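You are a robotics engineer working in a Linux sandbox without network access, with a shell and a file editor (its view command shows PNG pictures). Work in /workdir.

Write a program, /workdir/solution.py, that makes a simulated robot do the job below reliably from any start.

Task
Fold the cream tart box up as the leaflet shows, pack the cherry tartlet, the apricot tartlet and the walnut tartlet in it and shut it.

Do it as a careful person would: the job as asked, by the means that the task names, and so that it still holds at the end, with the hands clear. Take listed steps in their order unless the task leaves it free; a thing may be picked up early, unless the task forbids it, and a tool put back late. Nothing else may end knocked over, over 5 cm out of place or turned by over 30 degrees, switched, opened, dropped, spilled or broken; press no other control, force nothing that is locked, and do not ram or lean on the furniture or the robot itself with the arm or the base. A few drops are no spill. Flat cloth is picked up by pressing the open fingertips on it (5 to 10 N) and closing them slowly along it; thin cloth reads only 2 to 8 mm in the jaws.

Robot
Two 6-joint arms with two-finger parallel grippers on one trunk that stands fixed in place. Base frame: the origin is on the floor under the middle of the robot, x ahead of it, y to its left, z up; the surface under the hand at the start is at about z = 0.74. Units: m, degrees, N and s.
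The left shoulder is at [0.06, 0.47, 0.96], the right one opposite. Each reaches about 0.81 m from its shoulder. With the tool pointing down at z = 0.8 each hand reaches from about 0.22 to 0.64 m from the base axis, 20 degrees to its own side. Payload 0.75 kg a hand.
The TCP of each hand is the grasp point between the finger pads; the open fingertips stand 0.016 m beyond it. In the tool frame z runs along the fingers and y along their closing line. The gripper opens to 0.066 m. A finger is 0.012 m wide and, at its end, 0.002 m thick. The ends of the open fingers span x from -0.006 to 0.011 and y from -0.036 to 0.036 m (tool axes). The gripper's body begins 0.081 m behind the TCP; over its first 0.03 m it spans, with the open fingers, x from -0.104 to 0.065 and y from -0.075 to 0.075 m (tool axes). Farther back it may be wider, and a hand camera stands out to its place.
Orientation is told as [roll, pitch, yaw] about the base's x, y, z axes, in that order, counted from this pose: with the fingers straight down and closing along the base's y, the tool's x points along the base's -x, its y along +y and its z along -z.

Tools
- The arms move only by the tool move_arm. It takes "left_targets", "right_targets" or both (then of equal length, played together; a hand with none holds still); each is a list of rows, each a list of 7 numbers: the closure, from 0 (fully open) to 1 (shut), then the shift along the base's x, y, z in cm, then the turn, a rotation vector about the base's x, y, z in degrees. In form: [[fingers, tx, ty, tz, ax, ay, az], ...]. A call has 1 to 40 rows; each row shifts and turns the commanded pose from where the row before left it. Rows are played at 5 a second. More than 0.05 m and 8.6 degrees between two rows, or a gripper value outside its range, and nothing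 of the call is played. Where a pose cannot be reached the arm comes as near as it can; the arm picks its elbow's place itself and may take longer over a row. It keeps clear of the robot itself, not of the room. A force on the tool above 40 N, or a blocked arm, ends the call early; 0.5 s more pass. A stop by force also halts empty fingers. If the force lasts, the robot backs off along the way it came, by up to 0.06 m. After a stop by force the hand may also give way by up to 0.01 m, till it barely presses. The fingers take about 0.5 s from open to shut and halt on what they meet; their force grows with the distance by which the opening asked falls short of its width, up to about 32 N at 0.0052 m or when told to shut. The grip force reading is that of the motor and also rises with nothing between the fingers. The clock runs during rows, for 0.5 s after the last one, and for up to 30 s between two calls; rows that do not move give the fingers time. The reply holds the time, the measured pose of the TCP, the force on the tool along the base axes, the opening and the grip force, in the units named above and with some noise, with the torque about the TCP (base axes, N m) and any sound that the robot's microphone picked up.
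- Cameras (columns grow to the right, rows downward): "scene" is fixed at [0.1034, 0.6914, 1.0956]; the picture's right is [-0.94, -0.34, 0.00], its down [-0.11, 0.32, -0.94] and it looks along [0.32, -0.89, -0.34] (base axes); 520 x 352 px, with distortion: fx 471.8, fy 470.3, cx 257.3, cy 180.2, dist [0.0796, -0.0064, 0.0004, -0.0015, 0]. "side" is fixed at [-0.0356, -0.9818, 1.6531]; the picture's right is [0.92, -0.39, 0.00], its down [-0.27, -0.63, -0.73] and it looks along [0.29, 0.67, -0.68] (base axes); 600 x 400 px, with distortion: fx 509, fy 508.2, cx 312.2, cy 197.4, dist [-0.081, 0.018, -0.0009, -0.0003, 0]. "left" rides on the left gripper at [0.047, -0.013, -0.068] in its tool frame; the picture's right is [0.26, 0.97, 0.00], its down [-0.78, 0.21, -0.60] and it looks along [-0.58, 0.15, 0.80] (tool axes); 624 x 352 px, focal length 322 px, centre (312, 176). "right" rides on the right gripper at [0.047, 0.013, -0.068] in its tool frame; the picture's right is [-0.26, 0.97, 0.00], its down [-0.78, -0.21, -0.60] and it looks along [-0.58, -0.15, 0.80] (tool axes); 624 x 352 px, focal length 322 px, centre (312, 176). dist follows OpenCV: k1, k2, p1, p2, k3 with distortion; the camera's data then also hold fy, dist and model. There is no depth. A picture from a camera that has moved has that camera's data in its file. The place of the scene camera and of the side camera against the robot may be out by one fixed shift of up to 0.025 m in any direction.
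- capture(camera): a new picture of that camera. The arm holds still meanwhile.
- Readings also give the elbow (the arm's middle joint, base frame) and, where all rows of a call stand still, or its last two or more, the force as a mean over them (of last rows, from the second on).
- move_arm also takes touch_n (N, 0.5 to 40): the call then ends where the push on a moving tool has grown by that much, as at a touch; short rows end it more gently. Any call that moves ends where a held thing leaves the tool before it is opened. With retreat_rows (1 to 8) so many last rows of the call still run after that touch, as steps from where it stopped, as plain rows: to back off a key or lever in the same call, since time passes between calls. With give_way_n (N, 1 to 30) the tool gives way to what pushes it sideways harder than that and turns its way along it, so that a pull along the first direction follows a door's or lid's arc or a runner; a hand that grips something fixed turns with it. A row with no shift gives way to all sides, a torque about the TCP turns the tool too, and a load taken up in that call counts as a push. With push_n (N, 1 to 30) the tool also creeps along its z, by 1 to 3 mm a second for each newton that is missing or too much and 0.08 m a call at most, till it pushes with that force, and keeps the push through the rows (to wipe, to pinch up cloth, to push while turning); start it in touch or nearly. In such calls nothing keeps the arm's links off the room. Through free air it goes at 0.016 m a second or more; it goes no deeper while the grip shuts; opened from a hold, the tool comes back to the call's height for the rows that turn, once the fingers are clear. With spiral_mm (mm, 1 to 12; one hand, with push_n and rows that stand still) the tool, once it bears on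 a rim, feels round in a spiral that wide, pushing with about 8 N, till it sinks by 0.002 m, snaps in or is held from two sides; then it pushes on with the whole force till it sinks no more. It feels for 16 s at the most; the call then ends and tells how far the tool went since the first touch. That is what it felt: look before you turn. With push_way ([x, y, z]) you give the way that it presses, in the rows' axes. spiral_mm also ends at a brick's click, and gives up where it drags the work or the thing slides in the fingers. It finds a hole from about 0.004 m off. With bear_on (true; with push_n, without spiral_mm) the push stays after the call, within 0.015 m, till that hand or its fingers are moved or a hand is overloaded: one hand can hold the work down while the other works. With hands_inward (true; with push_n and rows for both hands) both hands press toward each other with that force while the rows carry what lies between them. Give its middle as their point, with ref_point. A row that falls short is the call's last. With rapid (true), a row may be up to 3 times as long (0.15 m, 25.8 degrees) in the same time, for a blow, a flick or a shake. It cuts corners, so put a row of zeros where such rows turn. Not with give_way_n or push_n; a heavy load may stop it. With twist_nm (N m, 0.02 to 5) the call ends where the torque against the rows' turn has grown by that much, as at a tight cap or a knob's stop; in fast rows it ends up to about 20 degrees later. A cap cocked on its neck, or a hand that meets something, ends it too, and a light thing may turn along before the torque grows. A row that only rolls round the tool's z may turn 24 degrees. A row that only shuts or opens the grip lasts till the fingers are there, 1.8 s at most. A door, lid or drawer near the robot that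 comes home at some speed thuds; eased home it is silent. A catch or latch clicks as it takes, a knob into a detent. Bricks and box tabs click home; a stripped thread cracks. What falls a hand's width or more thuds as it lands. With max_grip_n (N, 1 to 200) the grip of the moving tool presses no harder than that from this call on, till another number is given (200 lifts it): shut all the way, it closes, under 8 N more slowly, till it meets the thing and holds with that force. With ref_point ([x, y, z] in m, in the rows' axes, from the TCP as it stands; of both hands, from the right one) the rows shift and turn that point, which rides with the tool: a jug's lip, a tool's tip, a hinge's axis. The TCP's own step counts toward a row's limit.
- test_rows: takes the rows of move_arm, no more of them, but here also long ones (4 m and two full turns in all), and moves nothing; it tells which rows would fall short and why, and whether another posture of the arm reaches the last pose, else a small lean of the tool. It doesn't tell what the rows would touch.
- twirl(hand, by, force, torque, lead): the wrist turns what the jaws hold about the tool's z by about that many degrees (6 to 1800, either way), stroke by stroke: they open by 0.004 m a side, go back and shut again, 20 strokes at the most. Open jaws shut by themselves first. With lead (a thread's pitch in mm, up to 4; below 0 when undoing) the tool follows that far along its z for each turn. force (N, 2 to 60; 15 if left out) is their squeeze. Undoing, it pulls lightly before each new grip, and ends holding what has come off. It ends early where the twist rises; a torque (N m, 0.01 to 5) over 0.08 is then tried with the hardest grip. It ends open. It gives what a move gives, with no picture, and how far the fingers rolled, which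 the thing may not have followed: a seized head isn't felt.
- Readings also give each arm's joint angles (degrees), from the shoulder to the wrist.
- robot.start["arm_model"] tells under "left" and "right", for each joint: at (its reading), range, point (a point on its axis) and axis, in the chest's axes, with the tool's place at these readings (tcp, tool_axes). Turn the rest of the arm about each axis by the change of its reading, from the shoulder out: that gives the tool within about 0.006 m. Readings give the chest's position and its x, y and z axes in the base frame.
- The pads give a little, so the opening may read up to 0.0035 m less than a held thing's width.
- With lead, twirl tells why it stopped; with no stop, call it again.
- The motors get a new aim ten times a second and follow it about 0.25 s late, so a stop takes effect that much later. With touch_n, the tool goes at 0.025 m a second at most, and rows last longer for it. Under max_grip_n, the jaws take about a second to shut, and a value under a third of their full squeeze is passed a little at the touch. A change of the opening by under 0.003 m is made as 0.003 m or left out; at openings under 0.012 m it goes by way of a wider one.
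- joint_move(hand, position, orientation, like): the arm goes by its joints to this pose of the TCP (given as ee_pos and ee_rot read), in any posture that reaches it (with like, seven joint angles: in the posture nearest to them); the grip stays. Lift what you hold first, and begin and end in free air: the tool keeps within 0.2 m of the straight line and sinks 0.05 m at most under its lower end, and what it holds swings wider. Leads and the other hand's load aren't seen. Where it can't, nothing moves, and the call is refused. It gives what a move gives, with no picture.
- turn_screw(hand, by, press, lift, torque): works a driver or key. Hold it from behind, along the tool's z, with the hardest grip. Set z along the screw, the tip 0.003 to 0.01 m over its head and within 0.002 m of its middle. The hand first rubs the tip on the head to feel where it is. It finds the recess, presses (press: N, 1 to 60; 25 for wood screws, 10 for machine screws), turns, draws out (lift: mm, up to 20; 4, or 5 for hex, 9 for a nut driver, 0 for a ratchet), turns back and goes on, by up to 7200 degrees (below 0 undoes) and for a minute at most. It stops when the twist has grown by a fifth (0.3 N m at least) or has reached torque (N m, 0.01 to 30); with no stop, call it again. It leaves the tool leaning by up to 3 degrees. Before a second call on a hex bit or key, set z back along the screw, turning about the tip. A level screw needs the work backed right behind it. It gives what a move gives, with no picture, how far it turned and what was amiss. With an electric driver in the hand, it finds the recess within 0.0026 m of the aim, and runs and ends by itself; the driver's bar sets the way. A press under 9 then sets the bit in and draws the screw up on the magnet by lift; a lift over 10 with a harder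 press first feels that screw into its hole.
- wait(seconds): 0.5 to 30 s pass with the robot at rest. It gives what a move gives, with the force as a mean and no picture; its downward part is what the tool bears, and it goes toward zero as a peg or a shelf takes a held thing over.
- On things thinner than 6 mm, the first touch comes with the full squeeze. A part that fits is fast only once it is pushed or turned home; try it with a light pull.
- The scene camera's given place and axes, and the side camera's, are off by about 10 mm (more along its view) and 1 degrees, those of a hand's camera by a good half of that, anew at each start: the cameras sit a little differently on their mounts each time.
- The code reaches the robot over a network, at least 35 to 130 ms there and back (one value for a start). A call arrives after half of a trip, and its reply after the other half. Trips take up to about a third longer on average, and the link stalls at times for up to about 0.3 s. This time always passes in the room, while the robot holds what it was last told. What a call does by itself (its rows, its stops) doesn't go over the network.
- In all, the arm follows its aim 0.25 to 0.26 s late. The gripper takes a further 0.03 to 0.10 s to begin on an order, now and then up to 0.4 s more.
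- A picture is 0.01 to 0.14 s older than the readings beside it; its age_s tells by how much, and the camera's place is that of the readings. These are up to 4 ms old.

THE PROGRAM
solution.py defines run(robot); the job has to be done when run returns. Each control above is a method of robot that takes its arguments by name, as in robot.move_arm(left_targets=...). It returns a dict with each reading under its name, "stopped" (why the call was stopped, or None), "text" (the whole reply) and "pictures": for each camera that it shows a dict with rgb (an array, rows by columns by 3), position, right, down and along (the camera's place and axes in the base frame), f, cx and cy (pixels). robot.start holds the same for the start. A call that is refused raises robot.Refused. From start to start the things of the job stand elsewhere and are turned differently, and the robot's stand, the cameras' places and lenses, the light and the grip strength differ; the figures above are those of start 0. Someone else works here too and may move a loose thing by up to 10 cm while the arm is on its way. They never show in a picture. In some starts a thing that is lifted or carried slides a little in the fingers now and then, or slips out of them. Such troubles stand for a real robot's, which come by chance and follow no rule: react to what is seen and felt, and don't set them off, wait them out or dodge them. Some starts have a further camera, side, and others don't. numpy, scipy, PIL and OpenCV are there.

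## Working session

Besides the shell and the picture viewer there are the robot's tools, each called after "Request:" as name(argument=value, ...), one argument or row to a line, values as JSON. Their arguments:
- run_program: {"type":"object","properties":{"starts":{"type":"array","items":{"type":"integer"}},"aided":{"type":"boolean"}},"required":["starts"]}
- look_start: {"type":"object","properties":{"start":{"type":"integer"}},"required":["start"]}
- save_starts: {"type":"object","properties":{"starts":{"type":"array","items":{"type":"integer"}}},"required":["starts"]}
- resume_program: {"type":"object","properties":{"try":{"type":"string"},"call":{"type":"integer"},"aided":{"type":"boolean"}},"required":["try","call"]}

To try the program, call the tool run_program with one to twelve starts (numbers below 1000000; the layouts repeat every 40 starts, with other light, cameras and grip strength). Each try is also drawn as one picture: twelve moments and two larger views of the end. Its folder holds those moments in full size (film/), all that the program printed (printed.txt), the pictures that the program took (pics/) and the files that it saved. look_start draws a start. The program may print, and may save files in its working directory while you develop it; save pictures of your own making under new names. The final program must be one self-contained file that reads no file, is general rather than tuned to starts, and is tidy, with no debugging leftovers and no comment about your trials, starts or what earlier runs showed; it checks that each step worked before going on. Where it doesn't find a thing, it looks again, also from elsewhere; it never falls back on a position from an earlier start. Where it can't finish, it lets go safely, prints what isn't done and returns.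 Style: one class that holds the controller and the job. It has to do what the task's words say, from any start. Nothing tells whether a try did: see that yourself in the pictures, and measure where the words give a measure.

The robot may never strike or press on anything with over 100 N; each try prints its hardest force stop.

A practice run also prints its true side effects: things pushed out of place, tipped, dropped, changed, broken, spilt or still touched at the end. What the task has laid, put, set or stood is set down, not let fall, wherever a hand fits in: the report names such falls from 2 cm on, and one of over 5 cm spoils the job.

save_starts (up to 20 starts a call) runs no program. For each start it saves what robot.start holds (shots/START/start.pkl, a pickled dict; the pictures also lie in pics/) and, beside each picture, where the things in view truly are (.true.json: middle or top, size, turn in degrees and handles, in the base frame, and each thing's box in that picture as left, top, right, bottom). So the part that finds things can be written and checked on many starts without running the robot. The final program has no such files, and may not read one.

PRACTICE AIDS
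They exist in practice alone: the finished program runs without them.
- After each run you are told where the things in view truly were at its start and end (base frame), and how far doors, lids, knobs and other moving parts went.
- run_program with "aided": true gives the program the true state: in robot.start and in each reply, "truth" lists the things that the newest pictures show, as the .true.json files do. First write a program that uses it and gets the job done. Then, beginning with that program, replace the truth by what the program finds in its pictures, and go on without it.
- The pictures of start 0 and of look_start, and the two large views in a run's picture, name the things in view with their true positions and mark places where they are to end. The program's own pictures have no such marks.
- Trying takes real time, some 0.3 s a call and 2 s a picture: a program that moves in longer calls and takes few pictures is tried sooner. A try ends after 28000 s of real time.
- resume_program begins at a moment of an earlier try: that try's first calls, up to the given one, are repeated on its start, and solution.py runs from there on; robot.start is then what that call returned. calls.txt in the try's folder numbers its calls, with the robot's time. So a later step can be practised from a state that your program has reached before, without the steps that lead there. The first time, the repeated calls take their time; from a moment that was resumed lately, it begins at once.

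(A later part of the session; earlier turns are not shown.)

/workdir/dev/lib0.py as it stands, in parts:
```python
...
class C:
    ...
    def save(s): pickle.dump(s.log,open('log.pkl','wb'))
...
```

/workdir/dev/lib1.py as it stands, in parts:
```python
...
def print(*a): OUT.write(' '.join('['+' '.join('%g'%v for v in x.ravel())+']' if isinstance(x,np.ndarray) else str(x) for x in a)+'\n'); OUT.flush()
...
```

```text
truly, at the start (base frame, m): cream tart box middle [0.366, -0.06, 0.741], turned -172.0 degrees; cherry tartlet middle [0.563, 0.316, 0.754], turned 108.0 degrees; cream tart box inside top [0.366, -0.062, 0.743], turned -172.0 degrees; apricot tartlet middle [0.484, 0.294, 0.754], turned 148.0 degrees; walnut tartlet middle [0.405, 0.273, 0.754], turned -172.0 degrees; cream tart box right side middle [0.244, -0.078, 0.741], turned to 0.0 degrees (shut 90.0, open 0.0); cream tart box right front ear middle [0.228, 0.039, 0.741], turned to -0.0 degrees (shut 90.0, open 0.0); cream tart box right back ear middle [0.261, -0.193, 0.741], turned to 0.0 degrees (shut 90.0, open 0.0); cream tart box front wall middle [0.349, 0.055, 0.741], turned to -0.0 degrees (shut 90.0, open 0.0); cream tart box back wall middle [0.382, -0.176, 0.741], turned to -0.0 degrees (shut 90.0, open 0.0); cream tart box wall top middle [0.345, 0.083, 0.741], turned to -0.0 degrees (shut 90.0, open 0.0); cream tart box inner wall middle [0.341, 0.111, 0.741], turned to 0.0 degrees (shut 90.0, open 0.0); cream tart box left side middle [0.487, -0.043, 0.741], turned to 0.0 degrees (shut 90.0, open 0.0); cream tart box right lid wing middle [0.287, -0.306, 0.741], turned to 0.0 degrees (shut 90.0, open 0.0); cream tart box left back ear middle [0.503, -0.158, 0.741], turned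 to 0.0 degrees (shut 90.0, open 0.0); cream tart box left front ear middle [0.47, 0.073, 0.741], turned to -0.0 degrees (shut 90.0, open 0.0)
truly, at the end (base frame, m): cream tart box middle [0.345, -0.06, 0.741], turned -178.0 degrees; cherry tartlet middle [0.34, -0.023, 0.752], turned 64.0 degrees; cream tart box inside top [0.345, -0.062, 0.743], turned -178.0 degrees; apricot tartlet middle [0.303, -0.083, 0.752], turned 171.0 degrees; walnut tartlet middle [0.384, -0.079, 0.752], turned -140.0 degrees; cream tart box right back ear middle [0.278, -0.15, 0.767], turned to 90.4 degrees (shut 90.0, open 0.0); cream tart box back wall middle [0.348, -0.152, 0.767], turned to 88.1 degrees (shut 90.0, open 0.0); cream tart box left back ear middle [0.417, -0.146, 0.767], turned to 90.4 degrees (shut 90.0, open 0.0); black baking tray middle [0.484, 0.294, 0.746], turned 108.0 degrees; cream tart box lid middle [0.346, -0.067, 0.788], turned to 94.0 degrees (shut 90.0, open 0.0); cream tart box right lid wing middle [0.252, -0.067, 0.769], turned to 87.9 degrees (shut 90.0, open 0.0); cream tart box wall top middle [0.343, 0.028, 0.792], turned to 83.9 degrees (shut 90.0, open 0.0); cream tart box right side middle [0.248, -0.063, 0.767], turned to 89.6 degrees (shut 90.0, open 0.0); cream tart box front wall middle [0.343, 0.032, 0.767], turned to 89.5 degrees (shut 90.0, open 0.0); cream tart box right front ear middle [0.275, 0.027, 0.767], turned to 89.6 degrees (shut 90.0, open 0.0); cream tart box inner wall middle [0.343, 0.025, 0.768], turned to 95.2 degrees (shut 90.0, open 0.0)
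truly, parts that move: cream tart box right side turns from 90 (shut) to 0 (open) degrees: 0 at the start, 0 to 135.1 on the way, 89.6 at the end; cream tart box right front ear turns from 90 (shut) to 0 (open) degrees: -0 at the start, -1.2 to 146.9 on the way, 89.6 at the end; cream tart box right back ear turns from 90 (shut) to 0 (open) degrees: 0 at the start, -1.2 to 146.7 on the way, 90.4 at the end; cream tart box front wall turns from 90 (shut) to 0 (open) degrees: -0 at the start, -1.2 to 90.5 on the way, 89.5 at the end; cream tart box back wall turns from 90 (shut) to 0 (open) degrees: -0 at the start, -1.7 to 90.5 on the way, 88.1 at the end; cream tart box wall top turns from 90 (shut) to 0 (open) degrees: -0 at the start, -0.1 to 102 on the way, 83.9 at the end; cream tart box inner wall turns from 90 (shut) to 0 (open) degrees: 0 at the start, 0 to 109.5 on the way, 95.2 at the end; cream tart box left side turns from 90 (shut) to 0 (open) degrees: 0 at the start, 0 to 135.3 on the way, 89.6 at the end
The box is folded, packed and shut.

start 248: the program ran to its end; ended at 826 s after 339 calls; force stops 0; side effects: none; picture: runs/105_start248/film.png
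truly, at the start (base frame, m): cream tart box middle [0.391, -0.061, 0.741], turned 169.0 degrees; cherry tartlet middle [0.416, 0.274, 0.754], turned -110.0 degrees; cream tart box inside top [0.391, -0.063, 0.743], turned 169.0 degrees; apricot tartlet middle [0.492, 0.242, 0.754], turned -70.0 degrees; walnut tartlet middle [0.567, 0.21, 0.754], turned -30.0 degrees; cream tart box right side middle [0.271, -0.039, 0.741], turned to 0.0 degrees (shut 90.0, open 0.0); cream tart box back wall middle [0.37, -0.176, 0.741], turned to -0.0 degrees (shut 90.0, open 0.0); black baking tray middle [0.492, 0.242, 0.746], turned -110.0 degrees; cream tart box front wall middle [0.413, 0.054, 0.741], turned to -0.0 degrees (shut 90.0, open 0.0); cream tart box right back ear middle [0.25, -0.153, 0.741], turned to 0.0 degrees (shut 90.0, open 0.0); cream tart box right front ear middle [0.292, 0.077, 0.741], turned to -0.0 degrees (shut 90.0, open 0.0); cream tart box wall top middle [0.418, 0.082, 0.741], turned to -0.0 degrees (shut 90.0, open 0.0); cream tart box left side middle [0.512, -0.083, 0.741], turned to 0.0 degrees (shut 90.0, open 0.0); cream tart box inner wall middle [0.423, 0.109, 0.741], turned to 0.0 degrees (shut 90.0, open 0.0); cream tart box left back ear middle [0.491, -0.198, 0.741], turned to 0.0 degrees (shut 90.0, open 0.0); cream tart box left front ear middle [0.533, 0.032, 0.741], turned to -0.0 degrees (shut 90.0, open 0.0)
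truly, at the end (base frame, m): cream tart box middle [0.347, -0.059, 0.741], turned -180.0 degrees; cherry tartlet middle [0.382, -0.074, 0.752], turned -79.0 degrees; cream tart box inside top [0.347, -0.061, 0.743], turned -180.0 degrees; apricot tartlet middle [0.343, -0.018, 0.752], turned -102.0 degrees; walnut tartlet middle [0.304, -0.077, 0.752], turned -71.0 degrees; cream tart box back wall middle [0.347, -0.152, 0.767], turned to 87.6 degrees (shut 90.0, open 0.0); cream tart box right back ear middle [0.278, -0.148, 0.767], turned to 89.5 degrees (shut 90.0, open 0.0); cream tart box left back ear middle [0.417, -0.147, 0.767], turned to 89.5 degrees (shut 90.0, open 0.0); cream tart box lid middle [0.347, -0.066, 0.788], turned to 94.6 degrees (shut 90.0, open 0.0); black baking tray middle [0.492, 0.242, 0.746], turned -110.0 degrees; cream tart box right lid wing middle [0.253, -0.064, 0.769], turned to 87.9 degrees (shut 90.0, open 0.0); cream tart box right side middle [0.249, -0.06, 0.767], turned to 89.6 degrees (shut 90.0, open 0.0); cream tart box wall top middle [0.346, 0.029, 0.792], turned to 83.0 degrees (shut 90.0, open 0.0); cream tart box left lid wing middle [0.44, -0.063, 0.769], turned to 87.9 degrees (shut 90.0, open 0.0); cream tart box front wall middle [0.346, 0.032, 0.767], turned to 89.5 degrees (shut 90.0, open 0.0); cream tart box right front ear middle [0.278, 0.029, 0.767], turned to 89.6 degrees (shut 90.0, open 0.0)
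truly, parts that move: cream tart box right side turns from 90 (shut) to 0 (open) degrees: 0 at the start, 0 to 135.8 on the way, 89.6 at the end; cream tart box back wall turns from 90 (shut) to 0 (open) degrees: -0 at the start, -1.4 to 90.5 on the way, 87.6 at the end; cream tart box front wall turns from 90 (shut) to 0 (open) degrees: -0 at the start, -1.3 to 90 on the way, 89.5 at the end; cream tart box right back ear turns from 90 (shut) to 0 (open) degrees: 0 at the start, -1.9 to 146 on the way, 89.5 at the end; cream tart box right front ear turns from 90 (shut) to 0 (open) degrees: -0 at the start, -1.8 to 146.2 on the way, 89.6 at the end; cream tart box wall top turns from 90 (shut) to 0 (open) degrees: -0 at the start, -0.1 to 98.2 on the way, 83 at the end; cream tart box left side turns from 90 (shut) to 0 (open) degrees: 0 at the start, 0 to 135.7 on the way, 89.6 at the end; cream tart box inner wall turns from 90 (shut) to 0 (open) degrees: 0 at the start, 0 to 109.1 on the way, 96.1 at the end
The box is folded, packed and shut.

start 249: the program ran to its end; ended at 871 s after 346 calls; force stops 0; side effects: none; picture: runs/105_start249/film.png
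truly, at the start (base frame, m): cream tart box middle [0.328, -0.179, 0.741], turned -174.0 degrees; cherry tartlet middle [0.481, 0.263, 0.754], turned 158.0 degrees; cream tart box inside top [0.328, -0.18, 0.743], turned -174.0 degrees; apricot tartlet middle [0.447, 0.188, 0.754], turned -162.0 degrees; walnut tartlet middle [0.412, 0.114, 0.754], turned -122.0 degrees; black baking tray middle [0.447, 0.188, 0.746], turned 158.0 degrees; cream tart box front wall middle [0.315, -0.063, 0.741], turned to -0.0 degrees (shut 90.0, open 0.0); cream tart box wall top middle [0.312, -0.034, 0.741], turned to -0.0 degrees (shut 90.0, open 0.0); cream tart box inner wall middle [0.309, -0.007, 0.741], turned to 0.0 degrees (shut 90.0, open 0.0); cream tart box left side middle [0.45, -0.166, 0.741], turned to 0.0 degrees (shut 90.0, open 0.0); cream tart box left front ear middle [0.437, -0.049, 0.741], turned to -0.0 degrees (shut 90.0, open 0.0); cream tart box right side middle [0.206, -0.192, 0.741], turned to 0.0 degrees (shut 90.0, open 0.0); cream tart box right front ear middle [0.194, -0.075, 0.741], turned to -0.0 degrees (shut 90.0, open 0.0); cream tart box back wall middle [0.34, -0.295, 0.741], turned to -0.0 degrees (shut 90.0, open 0.0); cream tart box left back ear middle [0.462, -0.281, 0.741], turned to 0.0 degrees (shut 90.0, open 0.0); cream tart box right back ear middle [0.219, -0.307, 0.741], turned to 0.0 degrees (shut 90.0, open 0.0)
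truly, at the end (base frame, m): cream tart box middle [0.344, -0.046, 0.741], turned -177.0 degrees; cherry tartlet middle [0.336, -0.006, 0.752], turned -174.0 degrees; cream tart box inside top [0.344, -0.048, 0.743], turned -177.0 degrees; apricot tartlet middle [0.303, -0.066, 0.752], turned 168.0 degrees; walnut tartlet middle [0.38, -0.058, 0.752], turned -136.0 degrees; cream tart box right back ear middle [0.279, -0.137, 0.767], turned to 90.9 degrees (shut 90.0, open 0.0); cream tart box back wall middle [0.349, -0.138, 0.767], turned to 88.6 degrees (shut 90.0, open 0.0); cream tart box left back ear middle [0.418, -0.131, 0.767], turned to 90.9 degrees (shut 90.0, open 0.0); black baking tray middle [0.447, 0.189, 0.746], turned 158.0 degrees; cream tart box lid middle [0.345, -0.052, 0.788], turned to 93.6 degrees (shut 90.0, open 0.0); cream tart box wall top middle [0.34, 0.042, 0.792], turned to 82.8 degrees (shut 90.0, open 0.0); cream tart box right lid wing middle [0.251, -0.054, 0.769], turned to 87.9 degrees (shut 90.0, open 0.0); cream tart box right side middle [0.247, -0.051, 0.767], turned to 89.6 degrees (shut 90.0, open 0.0); cream tart box front wall middle [0.34, 0.046, 0.767], turned to 89.5 degrees (shut 90.0, open 0.0); cream tart box right front ear middle [0.272, 0.039, 0.767], turned to 89.6 degrees (shut 90.0, open 0.0); cream tart box inner wall middle [0.34, 0.038, 0.768], turned to 96.4 degrees (shut 90.0, open 0.0)
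truly, parts that move: cream tart box front wall turns from 90 (shut) to 0 (open) degrees: -0 at the start, -1 to 90.6 on the way, 89.5 at the end; cream tart box wall top turns from 90 (shut) to 0 (open) degrees: -0 at the start, -0.2 to 97.2 on the way, 82.8 at the end; cream tart box inner wall turns from 90 (shut) to 0 (open) degrees: 0 at the start, 0 to 109.4 on the way, 96.4 at the end; cream tart box left side turns from 90 (shut) to 0 (open) degrees: 0 at the start, 0 to 136 on the way, 89.6 at the end; cream tart box left front ear turns from 90 (shut) to 0 (open) degrees: -0 at the start, -2.1 to 147.3 on the way, 89.6 at the end; cream tart box right side turns from 90 (shut) to 0 (open) degrees: 0 at the start, 0 to 134.4 on the way, 89.6 at the end; cream tart box right front ear turns from 90 (shut) to 0 (open) degrees: -0 at the start, -2.8 to 146.3 on the way, 89.6 at the end; cream tart box back wall turns from 90 (shut) to 0 (open) degrees: -0 at the start, -0.5 to 90.5 on the way, 88.6 at the end
The box is folded, packed and shut.
```

```bash
cd /workdir; cmp solution.py old/final105.py && echo same; ls runs | grep '^105'; ls runs/105_start284 runs/105_start284/film; cat runs/105_start284/printed.txt | tail -40
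```

```text
same
105_start230
105_start240
105_start241
105_start242
105_start243
105_start245
105_start246
105_start247
105_start248
105_start249
105_start284
runs/105_start284:
calls.txt
film
film.png
pics
printed.txt
solution.py

runs/105_start284/film:
00_0s.png
01_40s.png
02_79s.png
03_110s.png
04_164s.png
05_238s.png
06_336s.png
07_470s.png
08_650s.png
09_762s.png
10_902s.png
11_1010s.png
While trying to pack tartlet 2: the box is not as it was.
While trying to pack tartlet 2: the box is not as it was.
The box is folded, packed and shut.
```

```bash
cd /workdir; python3 -c "
from PIL import Image, ImageDraw
import glob
ds=sorted(glob.glob('runs/105_start*'))
ims=[]
for d in ds:
    f=sorted(glob.glob(d+'/film/*.png'))[-1]
    im=Image.open(f).convert('RGB'); print(f,im.size)
    ims.append((d,im))
w,h=520,390
M=Image.new('RGB',(w*4,h*3))
for i,(d,im) in enumerate(ims):
    im=im.resize((w,h)); ImageDraw.Draw(im).text((5,5),d,fill=(255,0,0))
    M.paste(im,((i%4)*w,(i//4)*h))
M.save('/tmp/end105.png')
print(Image.open(ds[0]+'/film.png').size)
"
```

```text
runs/105_start230/film/11_980s.png (640, 400)
runs/105_start240/film/11_809s.png (640, 400)
runs/105_start241/film/11_818s.png (640, 400)
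runs/105_start242/film/11_809s.png (640, 400)
runs/105_start243/film/11_869s.png (640, 400)
runs/105_start245/film/11_869s.png (640, 400)
runs/105_start246/film/11_848s.png (640, 400)
runs/105_start247/film/11_915s.png (640, 400)
runs/105_start248/film/11_826s.png (640, 400)
runs/105_start249/film/11_871s.png (640, 400)
runs/105_start284/film/11_1010s.png (640, 400)
(1280, 1000)
```

View /tmp/end105.png

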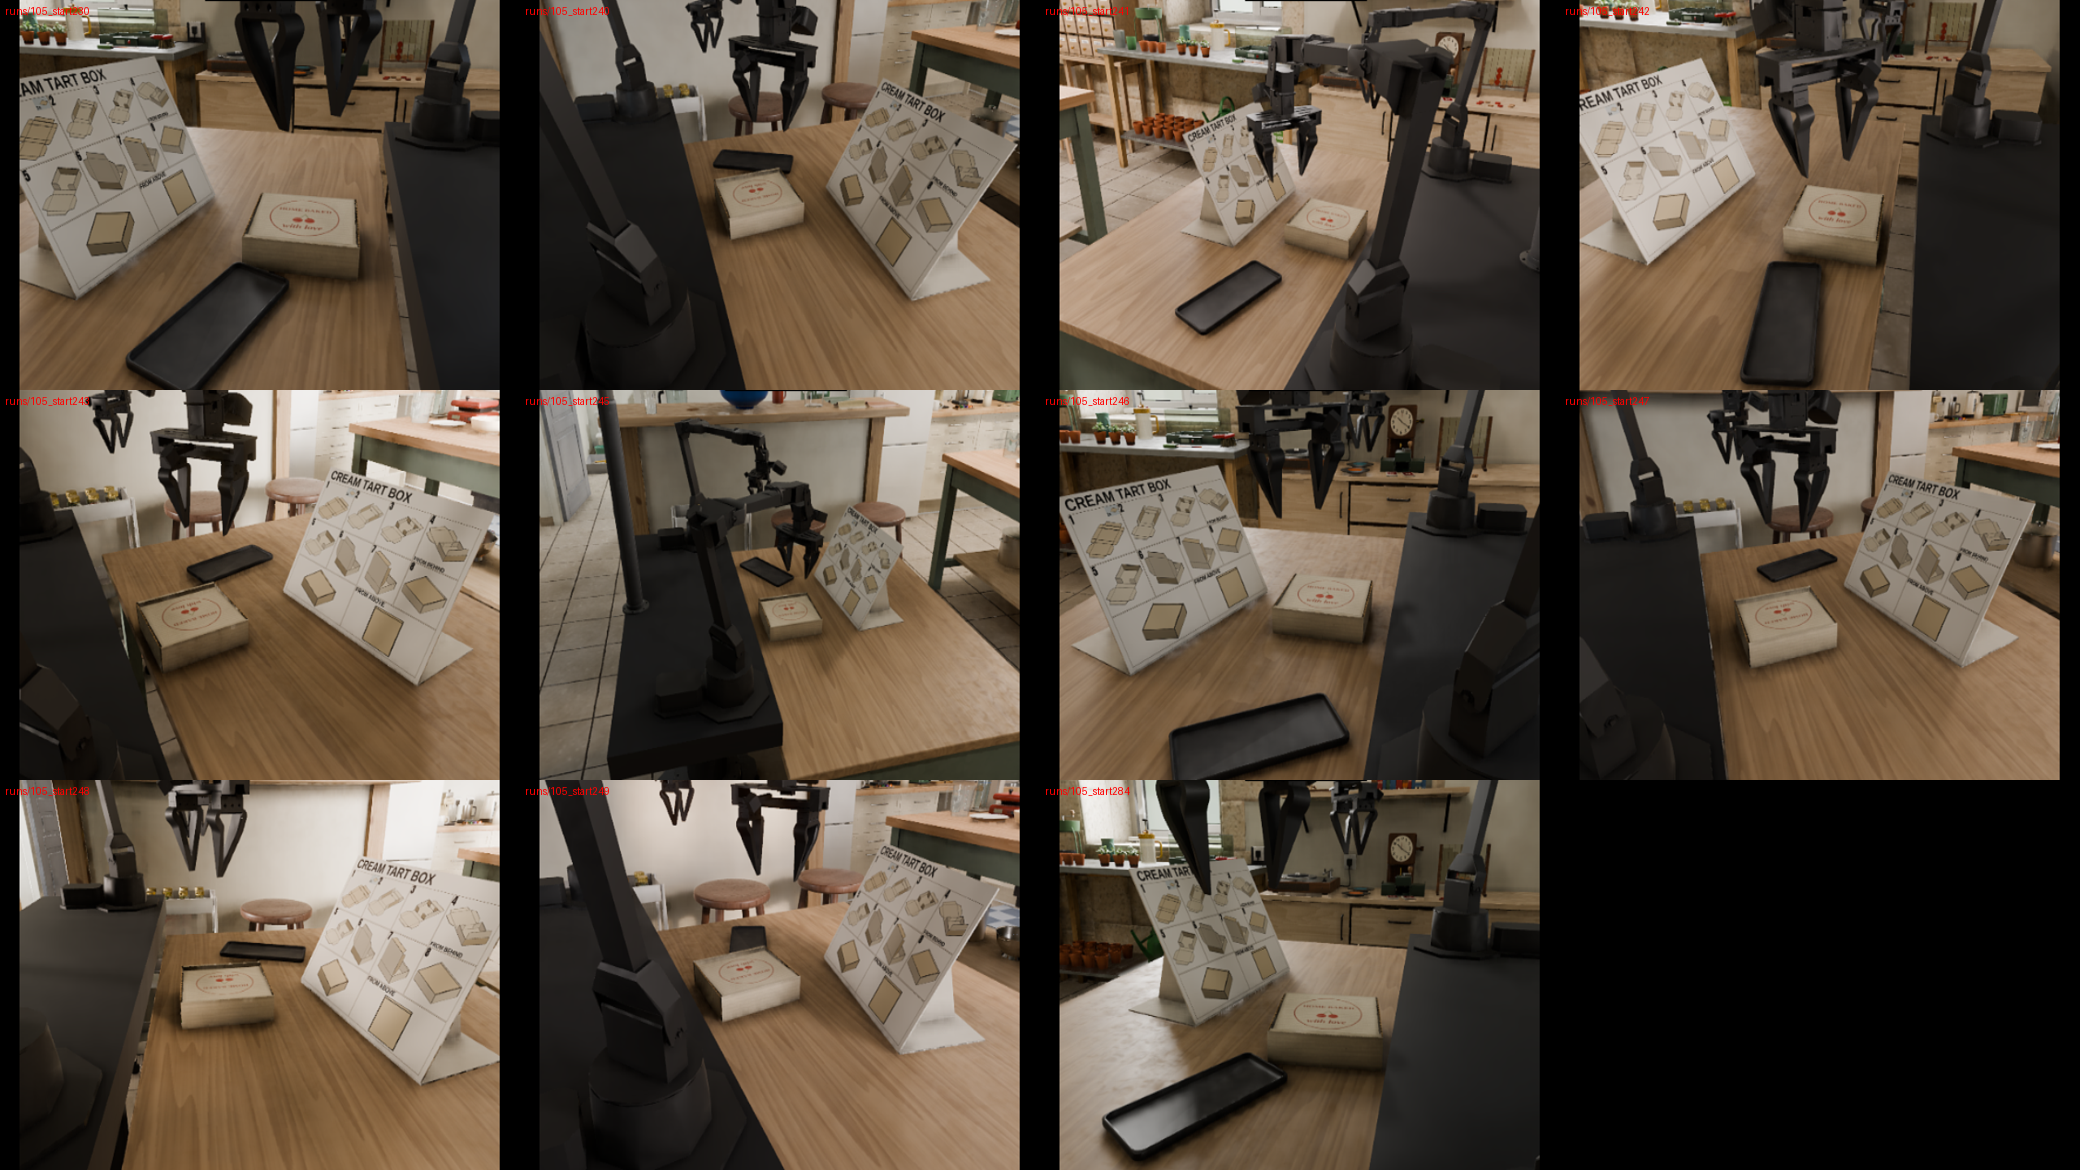

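View /workdir/runs/105_start284/film.png

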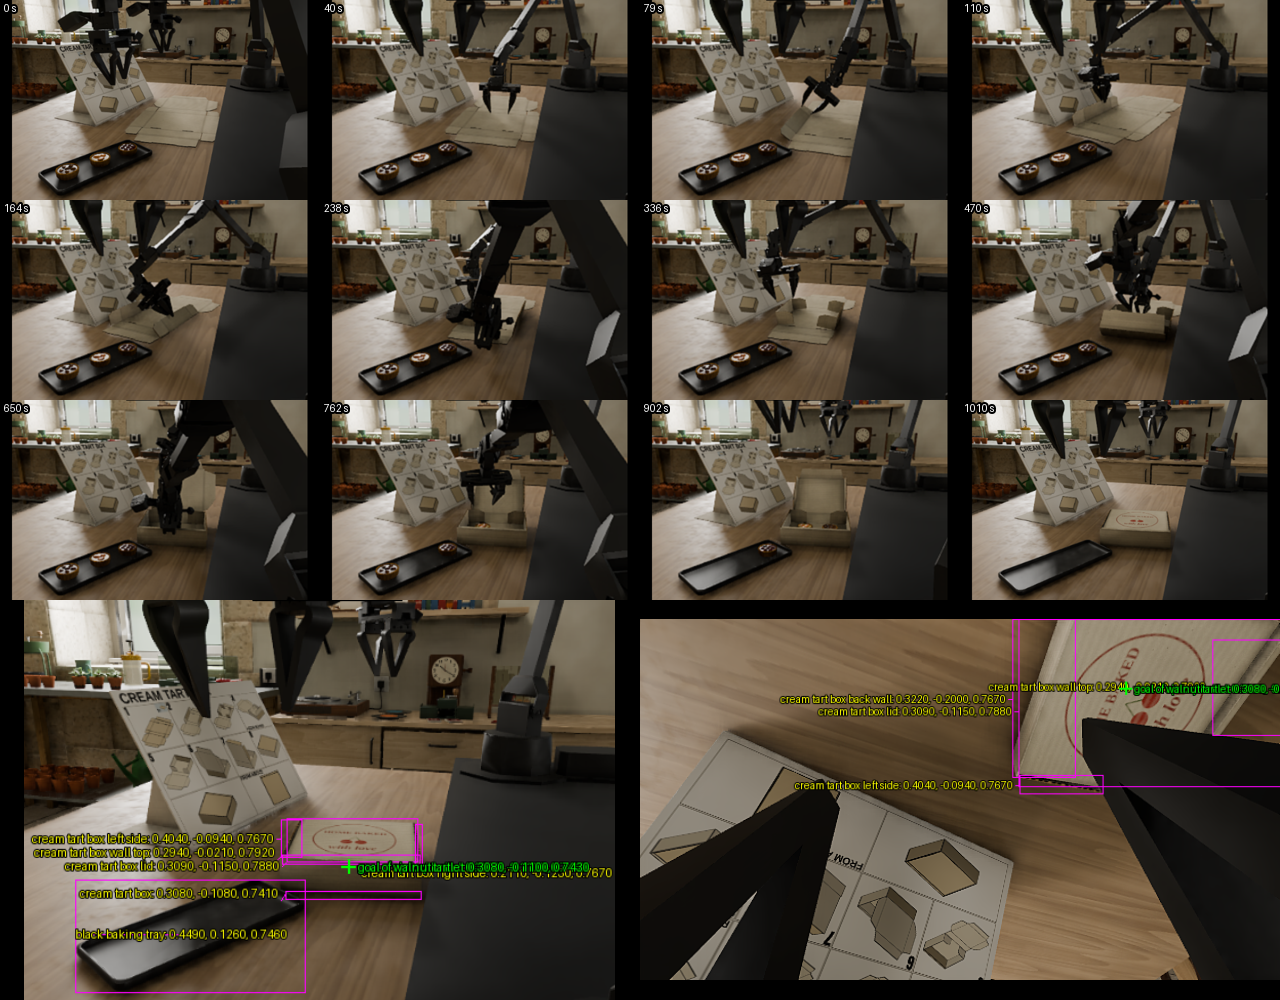

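```bash
cd /workdir; grep -n "not as it was" solution.py; grep -n "    def " solution.py | wc -l; awk '/def pack_tartlet/,/def shut/' solution.py | head -150
```

```text
876:            raise RuntimeError('the box is not as it was')
1510:                raise RuntimeError('the box is not as it was')
140
    def pack_tartlet(self):
        """Lift a tartlet lightly by its case and set it on a free spot in the box; in trouble, put it back."""
        self.bring_back()
        spot = max(SPOTS, key=lambda spot: min(
            [0.05] + [np.linalg.norm(self.box_point(*spot) - middle) for middle in self.packed]))
        middle = self.find_tartlet()
        lean = max(self.lean_to_reach(middle), self.lean_to_reach(self.box_point(*spot)))
        goal = self.on_tartlet(middle, lean)
        self.come_down(LEFT, goal, 0.025)
        self.go(LEFT, shifted(goal, rows=3), hold=1)
        self.go(LEFT, shifted(goal, gap=0), hold=7, max_grip_n=5)
        try:
            self.carry_tartlet(self.box_point(*spot), lean)
            if not self.look(LEFT):
                raise RuntimeError('the box is not as it was')
            self.set_down(self.box_point(*spot), lean)
        finally:
            if self.holds_tartlet():
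                self.carry_tartlet(middle, lean)
                self.set_down(middle, lean)
        self.count_tartlets()

    def shut_lid(self):
```

Request:
run_program(
  starts=[250,251,252,253,255,256,257,258,259,260],
)

```text
start 250: the program ran to its end; ended at 1052 s after 477 calls; force stops 11, the hardest at 50 N; side effects: none; picture: runs/106_start250/film.png
truly, at the start (base frame, m): cream tart box middle [0.294, -0.063, 0.741], turned -166.0 degrees; cherry tartlet middle [0.354, 0.398, 0.754], turned -171.0 degrees; cream tart box inside top [0.294, -0.064, 0.743], turned -166.0 degrees; apricot tartlet middle [0.362, 0.316, 0.754], turned -131.0 degrees; walnut tartlet middle [0.371, 0.235, 0.754], turned -91.0 degrees; cream tart box front wall middle [0.266, 0.051, 0.741], turned to -0.0 degrees (shut 90.0, open 0.0); cream tart box wall top middle [0.26, 0.079, 0.741], turned to -0.0 degrees (shut 90.0, open 0.0); cream tart box inner wall middle [0.253, 0.106, 0.741], turned to 0.0 degrees (shut 90.0, open 0.0); cream tart box left front ear middle [0.385, 0.08, 0.741], turned to -0.0 degrees (shut 90.0, open 0.0); cream tart box left side middle [0.413, -0.034, 0.741], turned to 0.0 degrees (shut 90.0, open 0.0); cream tart box right front ear middle [0.147, 0.023, 0.741], turned to -0.0 degrees (shut 90.0, open 0.0); cream tart box right side middle [0.174, -0.091, 0.741], turned to 0.0 degrees (shut 90.0, open 0.0); cream tart box back wall middle [0.321, -0.176, 0.741], turned to -0.0 degrees (shut 90.0, open 0.0); cream tart box left back ear middle [0.44, -0.147, 0.741], turned to 0.0 degrees (shut 90.0, open 0.0); cream tart box right back ear middle [0.202, -0.204, 0.741], turned to 0.0 degrees (shut 90.0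, open 0.0); black baking tray middle [0.362, 0.316, 0.746], turned -171.0 degrees
truly, at the end (base frame, m): cream tart box middle [0.308, -0.103, 0.742], turned -178.0 degrees; cherry tartlet middle [0.354, 0.398, 0.754], turned -171.0 degrees; cream tart box inside top [0.308, -0.105, 0.743], turned -178.0 degrees; apricot tartlet middle [0.362, 0.316, 0.754], turned -131.0 degrees; walnut tartlet middle [0.371, 0.235, 0.754], turned -91.0 degrees; cream tart box right back ear middle [0.238, -0.196, 0.771], turned to 87.3 degrees (shut 90.0, open 0.0); cream tart box lid middle [0.317, -0.331, 0.741], turned to 0.0 degrees (shut 90.0, open 0.0); cream tart box left back ear middle [0.386, -0.191, 0.771], turned to 84.9 degrees (shut 90.0, open 0.0); cream tart box back wall middle [0.313, -0.22, 0.742], turned to -0.0 degrees (shut 90.0, open 0.0); black baking tray middle [0.362, 0.316, 0.746], turned -171.0 degrees; cream tart box right lid wing middle [0.205, -0.339, 0.742], turned to 0.2 degrees (shut 90.0, open 0.0); cream tart box left lid wing middle [0.43, -0.33, 0.742], turned to 0.8 degrees (shut 90.0, open 0.0); cream tart box lid flap middle [0.321, -0.438, 0.742], turned to 0.4 degrees (shut 90.0, open 0.0); cream tart box right side middle [0.207, -0.107, 0.766], turned to 80.4 degrees (shut 90.0, open 0.0); cream tart box left side middle [0.41, -0.099, 0.766], turned to 79.9 degrees (shut 90.0, open 0.0); cream tart box inner wall middle [0.304, 0.014, 0.793], turned to 61.6 degrees (shut 90.0, open 0.0)
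truly, parts that move: cream tart box front wall turns from 90 (shut) to 0 (open) degrees: -0 at the start, -1.4 to 88.4 on the way, 33.7 at the end; cream tart box wall top turns from 90 (shut) to 0 (open) degrees: -0 at the start, -0.1 to 100 on the way, 40.8 at the end; cream tart box inner wall turns from 90 (shut) to 0 (open) degrees: 0 at the start, 0 to 122 on the way, 61.6 at the end; cream tart box left front ear turns from 90 (shut) to 0 (open) degrees: -0 at the start, -3.5 to 143.3 on the way, 84.8 at the end; cream tart box left side turns from 90 (shut) to 0 (open) degrees: 0 at the start, 0 to 136.9 on the way, 79.9 at the end; cream tart box right front ear turns from 90 (shut) to 0 (open) degrees: -0 at the start, -2.3 to 145.5 on the way, 83.5 at the end; cream tart box right side turns from 90 (shut) to 0 (open) degrees: 0 at the start, 0 to 136.1 on the way, 80.4 at the end; cream tart box back wall turns from 90 (shut) to 0 (open) degrees: -0 at the start, -2.1 to 1.5 on the way, -0 at the end
While trying to raise the far side: the far side is caught aslant in the jaws.
While trying to raise the near side: the near side is caught aslant in the jaws.
While trying to roll the inner wall over: stopped in row 4 (right hand): the force on the tool passed its limit at 42 N (the readings are from after the stop); the commanded pose is now the measured one.
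While trying to roll the inner wall over: the left hand is held up.
While trying to lock the tabs: the box is not as it was.
While trying to lock the tabs: stopped in row 2 (left hand): the force on the tool passed its limit at 50 N (the readings are from after the stop); the commanded pose is now the measured one.
While trying to lock the tabs: stopped in row 2 (left hand): the force on the tool passed its limit at 48 N (the readings are from after the stop); the commanded pose is now the measured one.
While trying to lock the tabs: the left hand holds no card.
While trying to lock the tabs: the left hand holds no card.
While trying to lock the tabs: the left hand holds no card.
While trying to lock the tabs: the box is not as it was.
While trying to lock the tabs: the left hand is held up.
Stopped: could not lock the tabs. Not done: lock the tabs; raise the lid; fold the far wing in; fold the near wing in; fold the flap in; pack tartlet 1; pack tartlet 2; pack tartlet 3; shut the lid.

start 251: the program ran to its end; ended at 872 s after 353 calls; force stops 0; side effects: none; picture: runs/106_start251/film.png
truly, at the start (base frame, m): cream tart box middle [0.36, -0.057, 0.741], turned -161.0 degrees; cherry tartlet middle [0.227, 0.238, 0.754], turned -28.0 degrees; cream tart box inside top [0.361, -0.058, 0.743], turned -161.0 degrees; apricot tartlet middle [0.268, 0.309, 0.754], turned 12.0 degrees; walnut tartlet middle [0.31, 0.379, 0.754], turned 52.0 degrees; cream tart box right side middle [0.245, -0.097, 0.741], turned to 0.0 degrees (shut 90.0, open 0.0); cream tart box right front ear middle [0.206, 0.014, 0.741], turned to -0.0 degrees (shut 90.0, open 0.0); cream tart box front wall middle [0.322, 0.054, 0.741], turned to -0.0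 degrees (shut 90.0, open 0.0); cream tart box wall top middle [0.313, 0.081, 0.741], turned to -0.0 degrees (shut 90.0, open 0.0); cream tart box inner wall middle [0.304, 0.107, 0.741], turned to -0.0 degrees (shut 90.0, open 0.0); black baking tray middle [0.268, 0.309, 0.746], turned -28.0 degrees; cream tart box right back ear middle [0.283, -0.207, 0.741], turned to 0.0 degrees (shut 90.0, open 0.0); cream tart box back wall middle [0.399, -0.167, 0.741], turned to -0.0 degrees (shut 90.0, open 0.0); cream tart box left side middle [0.476, -0.016, 0.741], turned to 0.0 degrees (shut 90.0, open 0.0); cream tart box left front ear middle [0.438, 0.095, 0.741], turned to -0.0 degrees (shut 90.0, open 0.0); cream tart box left back ear middle [0.514, -0.126, 0.741], turned to 0.0 degrees (shut 90.0, open 0.0)
truly, at the end (base frame, m): cream tart box middle [0.335, -0.057, 0.741], turned -176.0 degrees; cherry tartlet middle [0.293, -0.077, 0.752], turned 62.0 degrees; cream tart box inside top [0.335, -0.059, 0.743], turned -176.0 degrees; apricot tartlet middle [0.327, -0.02, 0.752], turned 79.0 degrees; walnut tartlet middle [0.376, -0.084, 0.752], turned 85.0 degrees; black baking tray middle [0.268, 0.309, 0.746], turned -28.0 degrees; cream tart box right back ear middle [0.271, -0.149, 0.767], turned to 91.0 degrees (shut 90.0, open 0.0); cream tart box back wall middle [0.341, -0.149, 0.767], turned to 88.6 degrees (shut 90.0, open 0.0); cream tart box left back ear middle [0.41, -0.14, 0.767], turned to 91.0 degrees (shut 90.0, open 0.0); cream tart box lid middle [0.336, -0.063, 0.788], turned to 93.5 degrees (shut 90.0, open 0.0); cream tart box right lid wing middle [0.242, -0.067, 0.769], turned to 87.9 degrees (shut 90.0, open 0.0); cream tart box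 right side middle [0.238, -0.063, 0.767], turned to 89.6 degrees (shut 90.0, open 0.0); cream tart box wall top middle [0.33, 0.031, 0.792], turned to 83.2 degrees (shut 90.0, open 0.0); cream tart box front wall middle [0.33, 0.034, 0.767], turned to 89.5 degrees (shut 90.0, open 0.0); cream tart box left lid wing middle [0.429, -0.055, 0.769], turned to 87.9 degrees (shut 90.0, open 0.0); cream tart box inner wall middle [0.33, 0.027, 0.768], turned to 95.9 degrees (shut 90.0, open 0.0)
truly, parts that move: cream tart box right side turns from 90 (shut) to 0 (open) degrees: 0 at the start, 0 to 135.7 on the way, 89.6 at the end; cream tart box right front ear turns from 90 (shut) to 0 (open) degrees: -0 at the start, -1.8 to 145.3 on the way, 89.6 at the end; cream tart box front wall turns from 90 (shut) to 0 (open) degrees: -0 at the start, -1.1 to 90.5 on the way, 89.5 at the end; cream tart box wall top turns from 90 (shut) to 0 (open) degrees: -0 at the start, -0.1 to 97.8 on the way, 83.2 at the end; cream tart box inner wall turns from 90 (shut) to 0 (open) degrees: -0 at the start, -0 to 109.6 on the way, 95.9 at the end; cream tart box right back ear turns from 90 (shut) to 0 (open) degrees: 0 at the start, -1.8 to 146.8 on the way, 91 at the end; cream tart box back wall turns from 90 (shut) to 0 (open) degrees: -0 at the start, -1.8 to 90.5 on the way, 88.6 at the end; cream tart box left side turns from 90 (shut) to 0 (open) degrees: 0 at the start, -0.1 to 136.1 on the way, 89.6 at the end
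While trying to raise the near side: the ear slipped from the fingertips.
The box is folded, packed and shut.

start 252: the program ran to its end; ended at 848 s after 340 calls; force stops 0; side effects: none; picture: runs/106_start252/film.png
truly, at the start (base frame, m): cream tart box middle [0.355, -0.055, 0.741], turned 176.0 degrees; cherry tartlet middle [0.289, 0.297, 0.754], turned -106.0 degrees; cream tart box inside top [0.355, -0.057, 0.743], turned 176.0 degrees; apricot tartlet middle [0.367, 0.271, 0.754], turned -66.0 degrees; walnut tartlet middle [0.445, 0.245, 0.754], turned -26.0 degrees; cream tart box front wall middle [0.362, 0.061, 0.741], turned to -0.0 degrees (shut 90.0, open 0.0); cream tart box right side middle [0.233, -0.048, 0.741], turned to 0.0 degrees (shut 90.0, open 0.0); cream tart box back wall middle [0.348, -0.172, 0.741], turned to -0.0 degrees (shut 90.0, open 0.0); cream tart box left side middle [0.478, -0.063, 0.741], turned to 0.0 degrees (shut 90.0, open 0.0); cream tart box wall top middle [0.364, 0.09, 0.741], turned to -0.0 degrees (shut 90.0, open 0.0); cream tart box right front ear middle [0.24, 0.07, 0.741], turned to -0.0 degrees (shut 90.0, open 0.0); cream tart box inner wall middle [0.366, 0.118, 0.741], turned to 0.0 degrees (shut 90.0, open 0.0); cream tart box left front ear middle [0.485, 0.055, 0.741], turned to -0.0 degrees (shut 90.0, open 0.0); cream tart box right back ear middle [0.226, -0.164, 0.741], turned to 0.0 degrees (shut 90.0, open 0.0); cream tart box left back ear middle [0.47, -0.179, 0.741], turned to 0.0 degrees (shut 90.0, open 0.0); black baking tray middle [0.367, 0.271, 0.746], turned -106.0 degrees
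truly, at the end (base frame, m): cream tart box middle [0.349, -0.06, 0.741], turned -179.0 degrees; cherry tartlet middle [0.384, -0.08, 0.752], turned -52.0 degrees; cream tart box inside top [0.349, -0.062, 0.743], turned -179.0 degrees; apricot tartlet middle [0.305, -0.081, 0.752], turned -41.0 degrees; walnut tartlet middle [0.344, -0.017, 0.752], turned 3.0 degrees; black baking tray middle [0.367, 0.271, 0.746], turned -106.0 degrees; cream tart box back wall middle [0.35, -0.153, 0.767], turned to 88.4 degrees (shut 90.0, open 0.0); cream tart box left back ear middle [0.42, -0.147, 0.767], turned to 90.7 degrees (shut 90.0, open 0.0); cream tart box lid middle [0.349, -0.067, 0.788], turned to 93.8 degrees (shut 90.0, open 0.0); cream tart box right lid wing middle [0.255, -0.066, 0.769], turned to 87.9 degrees (shut 90.0, open 0.0); cream tart box right side middle [0.251, -0.062, 0.767], turned to 89.6 degrees (shut 90.0, open 0.0); cream tart box wall top middle [0.347, 0.028, 0.792], turned to 84.5 degrees (shut 90.0, open 0.0); cream tart box left lid wing middle [0.442, -0.062, 0.769], turned to 87.9 degrees (shut 90.0, open 0.0); cream tart box front wall middle [0.347, 0.032, 0.767], turned to 89.4 degrees (shut 90.0, open 0.0); cream tart box right front ear middle [0.279, 0.027, 0.767], turned to 89.6 degrees (shut 90.0, open 0.0); cream tart box left side middle [0.446, -0.058, 0.767], turned to 89.6 degrees (shut 90.0, open 0.0)
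truly, parts that move: cream tart box front wall turns from 90 (shut) to 0 (open) degrees: -0 at the start, -1.3 to 90 on the way, 89.4 at the end; cream tart box right side turns from 90 (shut) to 0 (open) degrees: 0 at the start, 0 to 135.3 on the way, 89.6 at the end; cream tart box back wall turns from 90 (shut) to 0 (open) degrees: -0 at the start, -1.5 to 90.5 on the way, 88.4 at the end; cream tart box left side turns from 90 (shut) to 0 (open) degrees: 0 at the start, 0 to 135.5 on the way, 89.6 at the end; cream tart box wall top turns from 90 (shut) to 0 (open) degrees: -0 at the start, -0.1 to 102.2 on the way, 84.5 at the end; cream tart box right front ear turns from 90 (shut) to 0 (open) degrees: -0 at the start, -2.5 to 146.7 on the way, 89.6 at the end; cream tart box inner wall turns from 90 (shut) to 0 (open) degrees: 0 at the start, 0 to 109.2 on the way, 94.6 at the end; cream tart box left front ear turns from 90 (shut) to 0 (open) degrees: -0 at the start, -1.5 to 146.7 on the way, 89.6 at the end
The box is folded, packed and shut.

start 253: the program ran to its end; ended at 919 s after 387 calls; force stops 0; side effects: none; picture: runs/106_start253/film.png
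truly, at the start (base frame, m): cream tart box middle [0.334, -0.039, 0.741], turned 173.0 degrees; cherry tartlet middle [0.403, 0.217, 0.754], turned 22.0 degrees; cream tart box inside top [0.334, -0.041, 0.743], turned 173.0 degrees; apricot tartlet middle [0.377, 0.295, 0.754], turned 62.0 degrees; walnut tartlet middle [0.35, 0.372, 0.754], turned 102.0 degrees; black baking tray middle [0.377, 0.295, 0.746], turned 22.0 degrees; cream tart box right side middle [0.212, -0.025, 0.741], turned to 0.0 degrees (shut 90.0, open 0.0); cream tart box front wall middle [0.347, 0.077, 0.741], turned to -0.0 degrees (shut 90.0, open 0.0); cream tart box right front ear middle [0.226, 0.091, 0.741], turned to -0.0 degrees (shut 90.0, open 0.0); cream tart box wall top middle [0.351, 0.105, 0.741], turned to -0.0 degrees (shut 90.0, open 0.0); cream tart box back wall middle [0.32, -0.155, 0.741], turned to -0.0 degrees (shut 90.0, open 0.0); cream tart box right back ear middle [0.199, -0.141, 0.741], turned to 0.0 degrees (shut 90.0, open 0.0); cream tart box inner wall middle [0.354, 0.132, 0.741], turned to 0.0 degrees (shut 90.0, open 0.0); cream tart box left side middle [0.456, -0.054, 0.741], turned to 0.0 degrees (shut 90.0, open 0.0); cream tart box left front ear middle [0.469, 0.063, 0.741], turned to -0.0 degrees (shut 90.0, open 0.0); cream tart box left back ear middle [0.442, -0.169, 0.741], turned to 0.0 degrees (shut 90.0, open 0.0)
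truly, at the end (base frame, m): cream tart box middle [0.353, -0.056, 0.741], turned 180.0 degrees; cherry tartlet middle [0.346, -0.016, 0.752], turned 51.0 degrees; cream tart box inside top [0.353, -0.058, 0.743], turned 180.0 degrees; apricot tartlet middle [0.387, -0.075, 0.752], turned 92.0 degrees; walnut tartlet middle [0.31, -0.074, 0.752], turned 126.0 degrees; black baking tray middle [0.377, 0.295, 0.746], turned 22.0 degrees; cream tart box right back ear middle [0.283, -0.144, 0.767], turned to 90.4 degrees (shut 90.0, open 0.0); cream tart box back wall middle [0.353, -0.148, 0.767], turned to 88.2 degrees (shut 90.0, open 0.0); cream tart box left back ear middle [0.422, -0.144, 0.767], turned to 90.4 degrees (shut 90.0, open 0.0); cream tart box lid middle [0.353, -0.063, 0.788], turned to 94.0 degrees (shut 90.0, open 0.0); cream tart box wall top middle [0.353, 0.032, 0.792], turned to 82.6 degrees (shut 90.0, open 0.0); cream tart box right lid wing middle [0.259, -0.06, 0.769], turned to 87.9 degrees (shut 90.0, open 0.0); cream tart box right side middle [0.255, -0.056, 0.767], turned to 89.6 degrees (shut 90.0, open 0.0); cream tart box front wall middle [0.353, 0.036, 0.767], turned to 89.5 degrees (shut 90.0, open 0.0); cream tart box right front ear middle [0.285, 0.033, 0.767], turned to 89.6 degrees (shut 90.0, open 0.0); cream tart box inner wall middle [0.353, 0.029, 0.768], turned to 96.5 degrees (shut 90.0, open 0.0)
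truly, parts that move: cream tart box right side turns from 90 (shut) to 0 (open) degrees: 0 at the start, 0 to 135.9 on the way, 89.6 at the end; cream tart box front wall turns from 90 (shut) to 0 (open) degrees: -0 at the start, -2 to 90.5 on the way, 89.5 at the end; cream tart box right front ear turns from 90 (shut) to 0 (open) degrees: -0 at the start, -2.7 to 146.2 on the way, 89.6 at the end; cream tart box wall top turns from 90 (shut) to 0 (open) degrees: -0 at the start, -0.1 to 96.8 on the way, 82.6 at the end; cream tart box back wall turns from 90 (shut) to 0 (open) degrees: -0 at the start, -1.2 to 90.5 on the way, 88.2 at the end; cream tart box right back ear turns from 90 (shut) to 0 (open) degrees: 0 at the start, -2.1 to 146.8 on the way, 90.4 at the end; cream tart box inner wall turns from 90 (shut) to 0 (open) degrees: 0 at the start, 0 to 109.1 on the way, 96.5 at the end; cream tart box left side turns from 90 (shut) to 0 (open) degrees: 0 at the start, 0 to 135.6 on the way, 89.6 at the end
The box is folded, packed and shut.

start 255: the program ran to its end; ended at 888 s after 362 calls; force stops 0; side effects: none; picture: runs/106_start255/film.png
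truly, at the start (base frame, m): cream tart box middle [0.47, -0.164, 0.741], turned 167.0 degrees; cherry tartlet middle [0.348, 0.122, 0.754], turned -93.0 degrees; cream tart box inside top [0.47, -0.165, 0.743], turned 167.0 degrees; apricot tartlet middle [0.43, 0.114, 0.754], turned -53.0 degrees; walnut tartlet middle [0.511, 0.105, 0.754], turned -13.0 degrees; black baking tray middle [0.43, 0.114, 0.746], turned -93.0 degrees; cream tart box right side middle [0.35, -0.136, 0.741], turned to 0.0 degrees (shut 90.0, open 0.0); cream tart box right back ear middle [0.325, -0.249, 0.741], turned to 0.0 degrees (shut 90.0, open 0.0); cream tart box right front ear middle [0.377, -0.022, 0.741], turned to -0.0 degrees (shut 90.0, open 0.0); cream tart box back wall middle [0.444, -0.277, 0.741], turned to -0.0 degrees (shut 90.0, open 0.0); cream tart box inner wall middle [0.509, 0.005, 0.741], turned to 0.0 degrees (shut 90.0, open 0.0); cream tart box wall top middle [0.502, -0.022, 0.741], turned to -0.0 degrees (shut 90.0, open 0.0); cream tart box right lid wing middle [0.308, -0.364, 0.741], turned to 0.0 degrees (shut 90.0, open 0.0); cream tart box front wall middle [0.496, -0.05, 0.741], turned to -0.0 degrees (shut 90.0, open 0.0); cream tart box lid middle [0.419, -0.386, 0.741], turned to 0.0 degrees (shut 90.0, open 0.0); cream tart box left side middle [0.589, -0.191, 0.741], turned to 0.0 degrees (shut 90.0, open 0.0)
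truly, at the end (base frame, m): cream tart box middle [0.346, -0.063, 0.741], turned -179.0 degrees; cherry tartlet middle [0.303, -0.082, 0.752], turned -71.0 degrees; cream tart box inside top [0.346, -0.065, 0.743], turned -179.0 degrees; apricot tartlet middle [0.38, -0.074, 0.752], turned -70.0 degrees; walnut tartlet middle [0.339, -0.019, 0.752], turned -36.0 degrees; cream tart box back wall middle [0.347, -0.155, 0.767], turned to 89.0 degrees (shut 90.0, open 0.0); cream tart box right back ear middle [0.278, -0.151, 0.767], turned to 91.4 degrees (shut 90.0, open 0.0); cream tart box left back ear middle [0.417, -0.15, 0.767], turned to 91.4 degrees (shut 90.0, open 0.0); cream tart box lid middle [0.346, -0.069, 0.788], turned to 93.2 degrees (shut 90.0, open 0.0); cream tart box right lid wing middle [0.253, -0.067, 0.769], turned to 87.9 degrees (shut 90.0, open 0.0); cream tart box right side middle [0.249, -0.064, 0.767], turned to 89.6 degrees (shut 90.0, open 0.0); cream tart box wall top middle [0.345, 0.026, 0.792], turned to 84.9 degrees (shut 90.0, open 0.0); black baking tray middle [0.43, 0.114, 0.746], turned -93.0 degrees; cream tart box left lid wing middle [0.44, -0.065, 0.769], turned to 87.9 degrees (shut 90.0, open 0.0); cream tart box front wall middle [0.345, 0.029, 0.767], turned to 89.4 degrees (shut 90.0, open 0.0); cream tart box left side middle [0.444, -0.062, 0.767], turned to 89.6 degrees (shut 90.0, open 0.0)
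truly, parts that move: cream tart box right side turns from 90 (shut) to 0 (open) degrees: 0 at the start, 0 to 135.5 on the way, 89.6 at the end; cream tart box right back ear turns from 90 (shut) to 0 (open) degrees: 0 at the start, -1.6 to 146.1 on the way, 91.4 at the end; cream tart box right front ear turns from 90 (shut) to 0 (open) degrees: -0 at the start, -2.7 to 147 on the way, 89.6 at the end; cream tart box back wall turns from 90 (shut) to 0 (open) degrees: -0 at the start, -1.8 to 90.5 on the way, 89 at the end; cream tart box inner wall turns from 90 (shut) to 0 (open) degrees: 0 at the start, 0 to 108.9 on the way, 94.2 at the end; cream tart box wall top turns from 90 (shut) to 0 (open) degrees: -0 at the start, -0.1 to 102.2 on the way, 84.9 at the end; cream tart box right lid wing turns from 90 (shut) to 0 (open) degrees: 0 at the start, 0 to 144.9 on the way, 87.9 at the end; cream tart box front wall turns from 90 (shut) to 0 (open) degrees: -0 at the start, -1.8 to 90.4 on the way, 89.4 at the end
The box is folded, packed and shut.

start 256: the program ran to its end; ended at 842 s after 331 calls; force stops 0; side effects: none; picture: runs/106_start256/film.png
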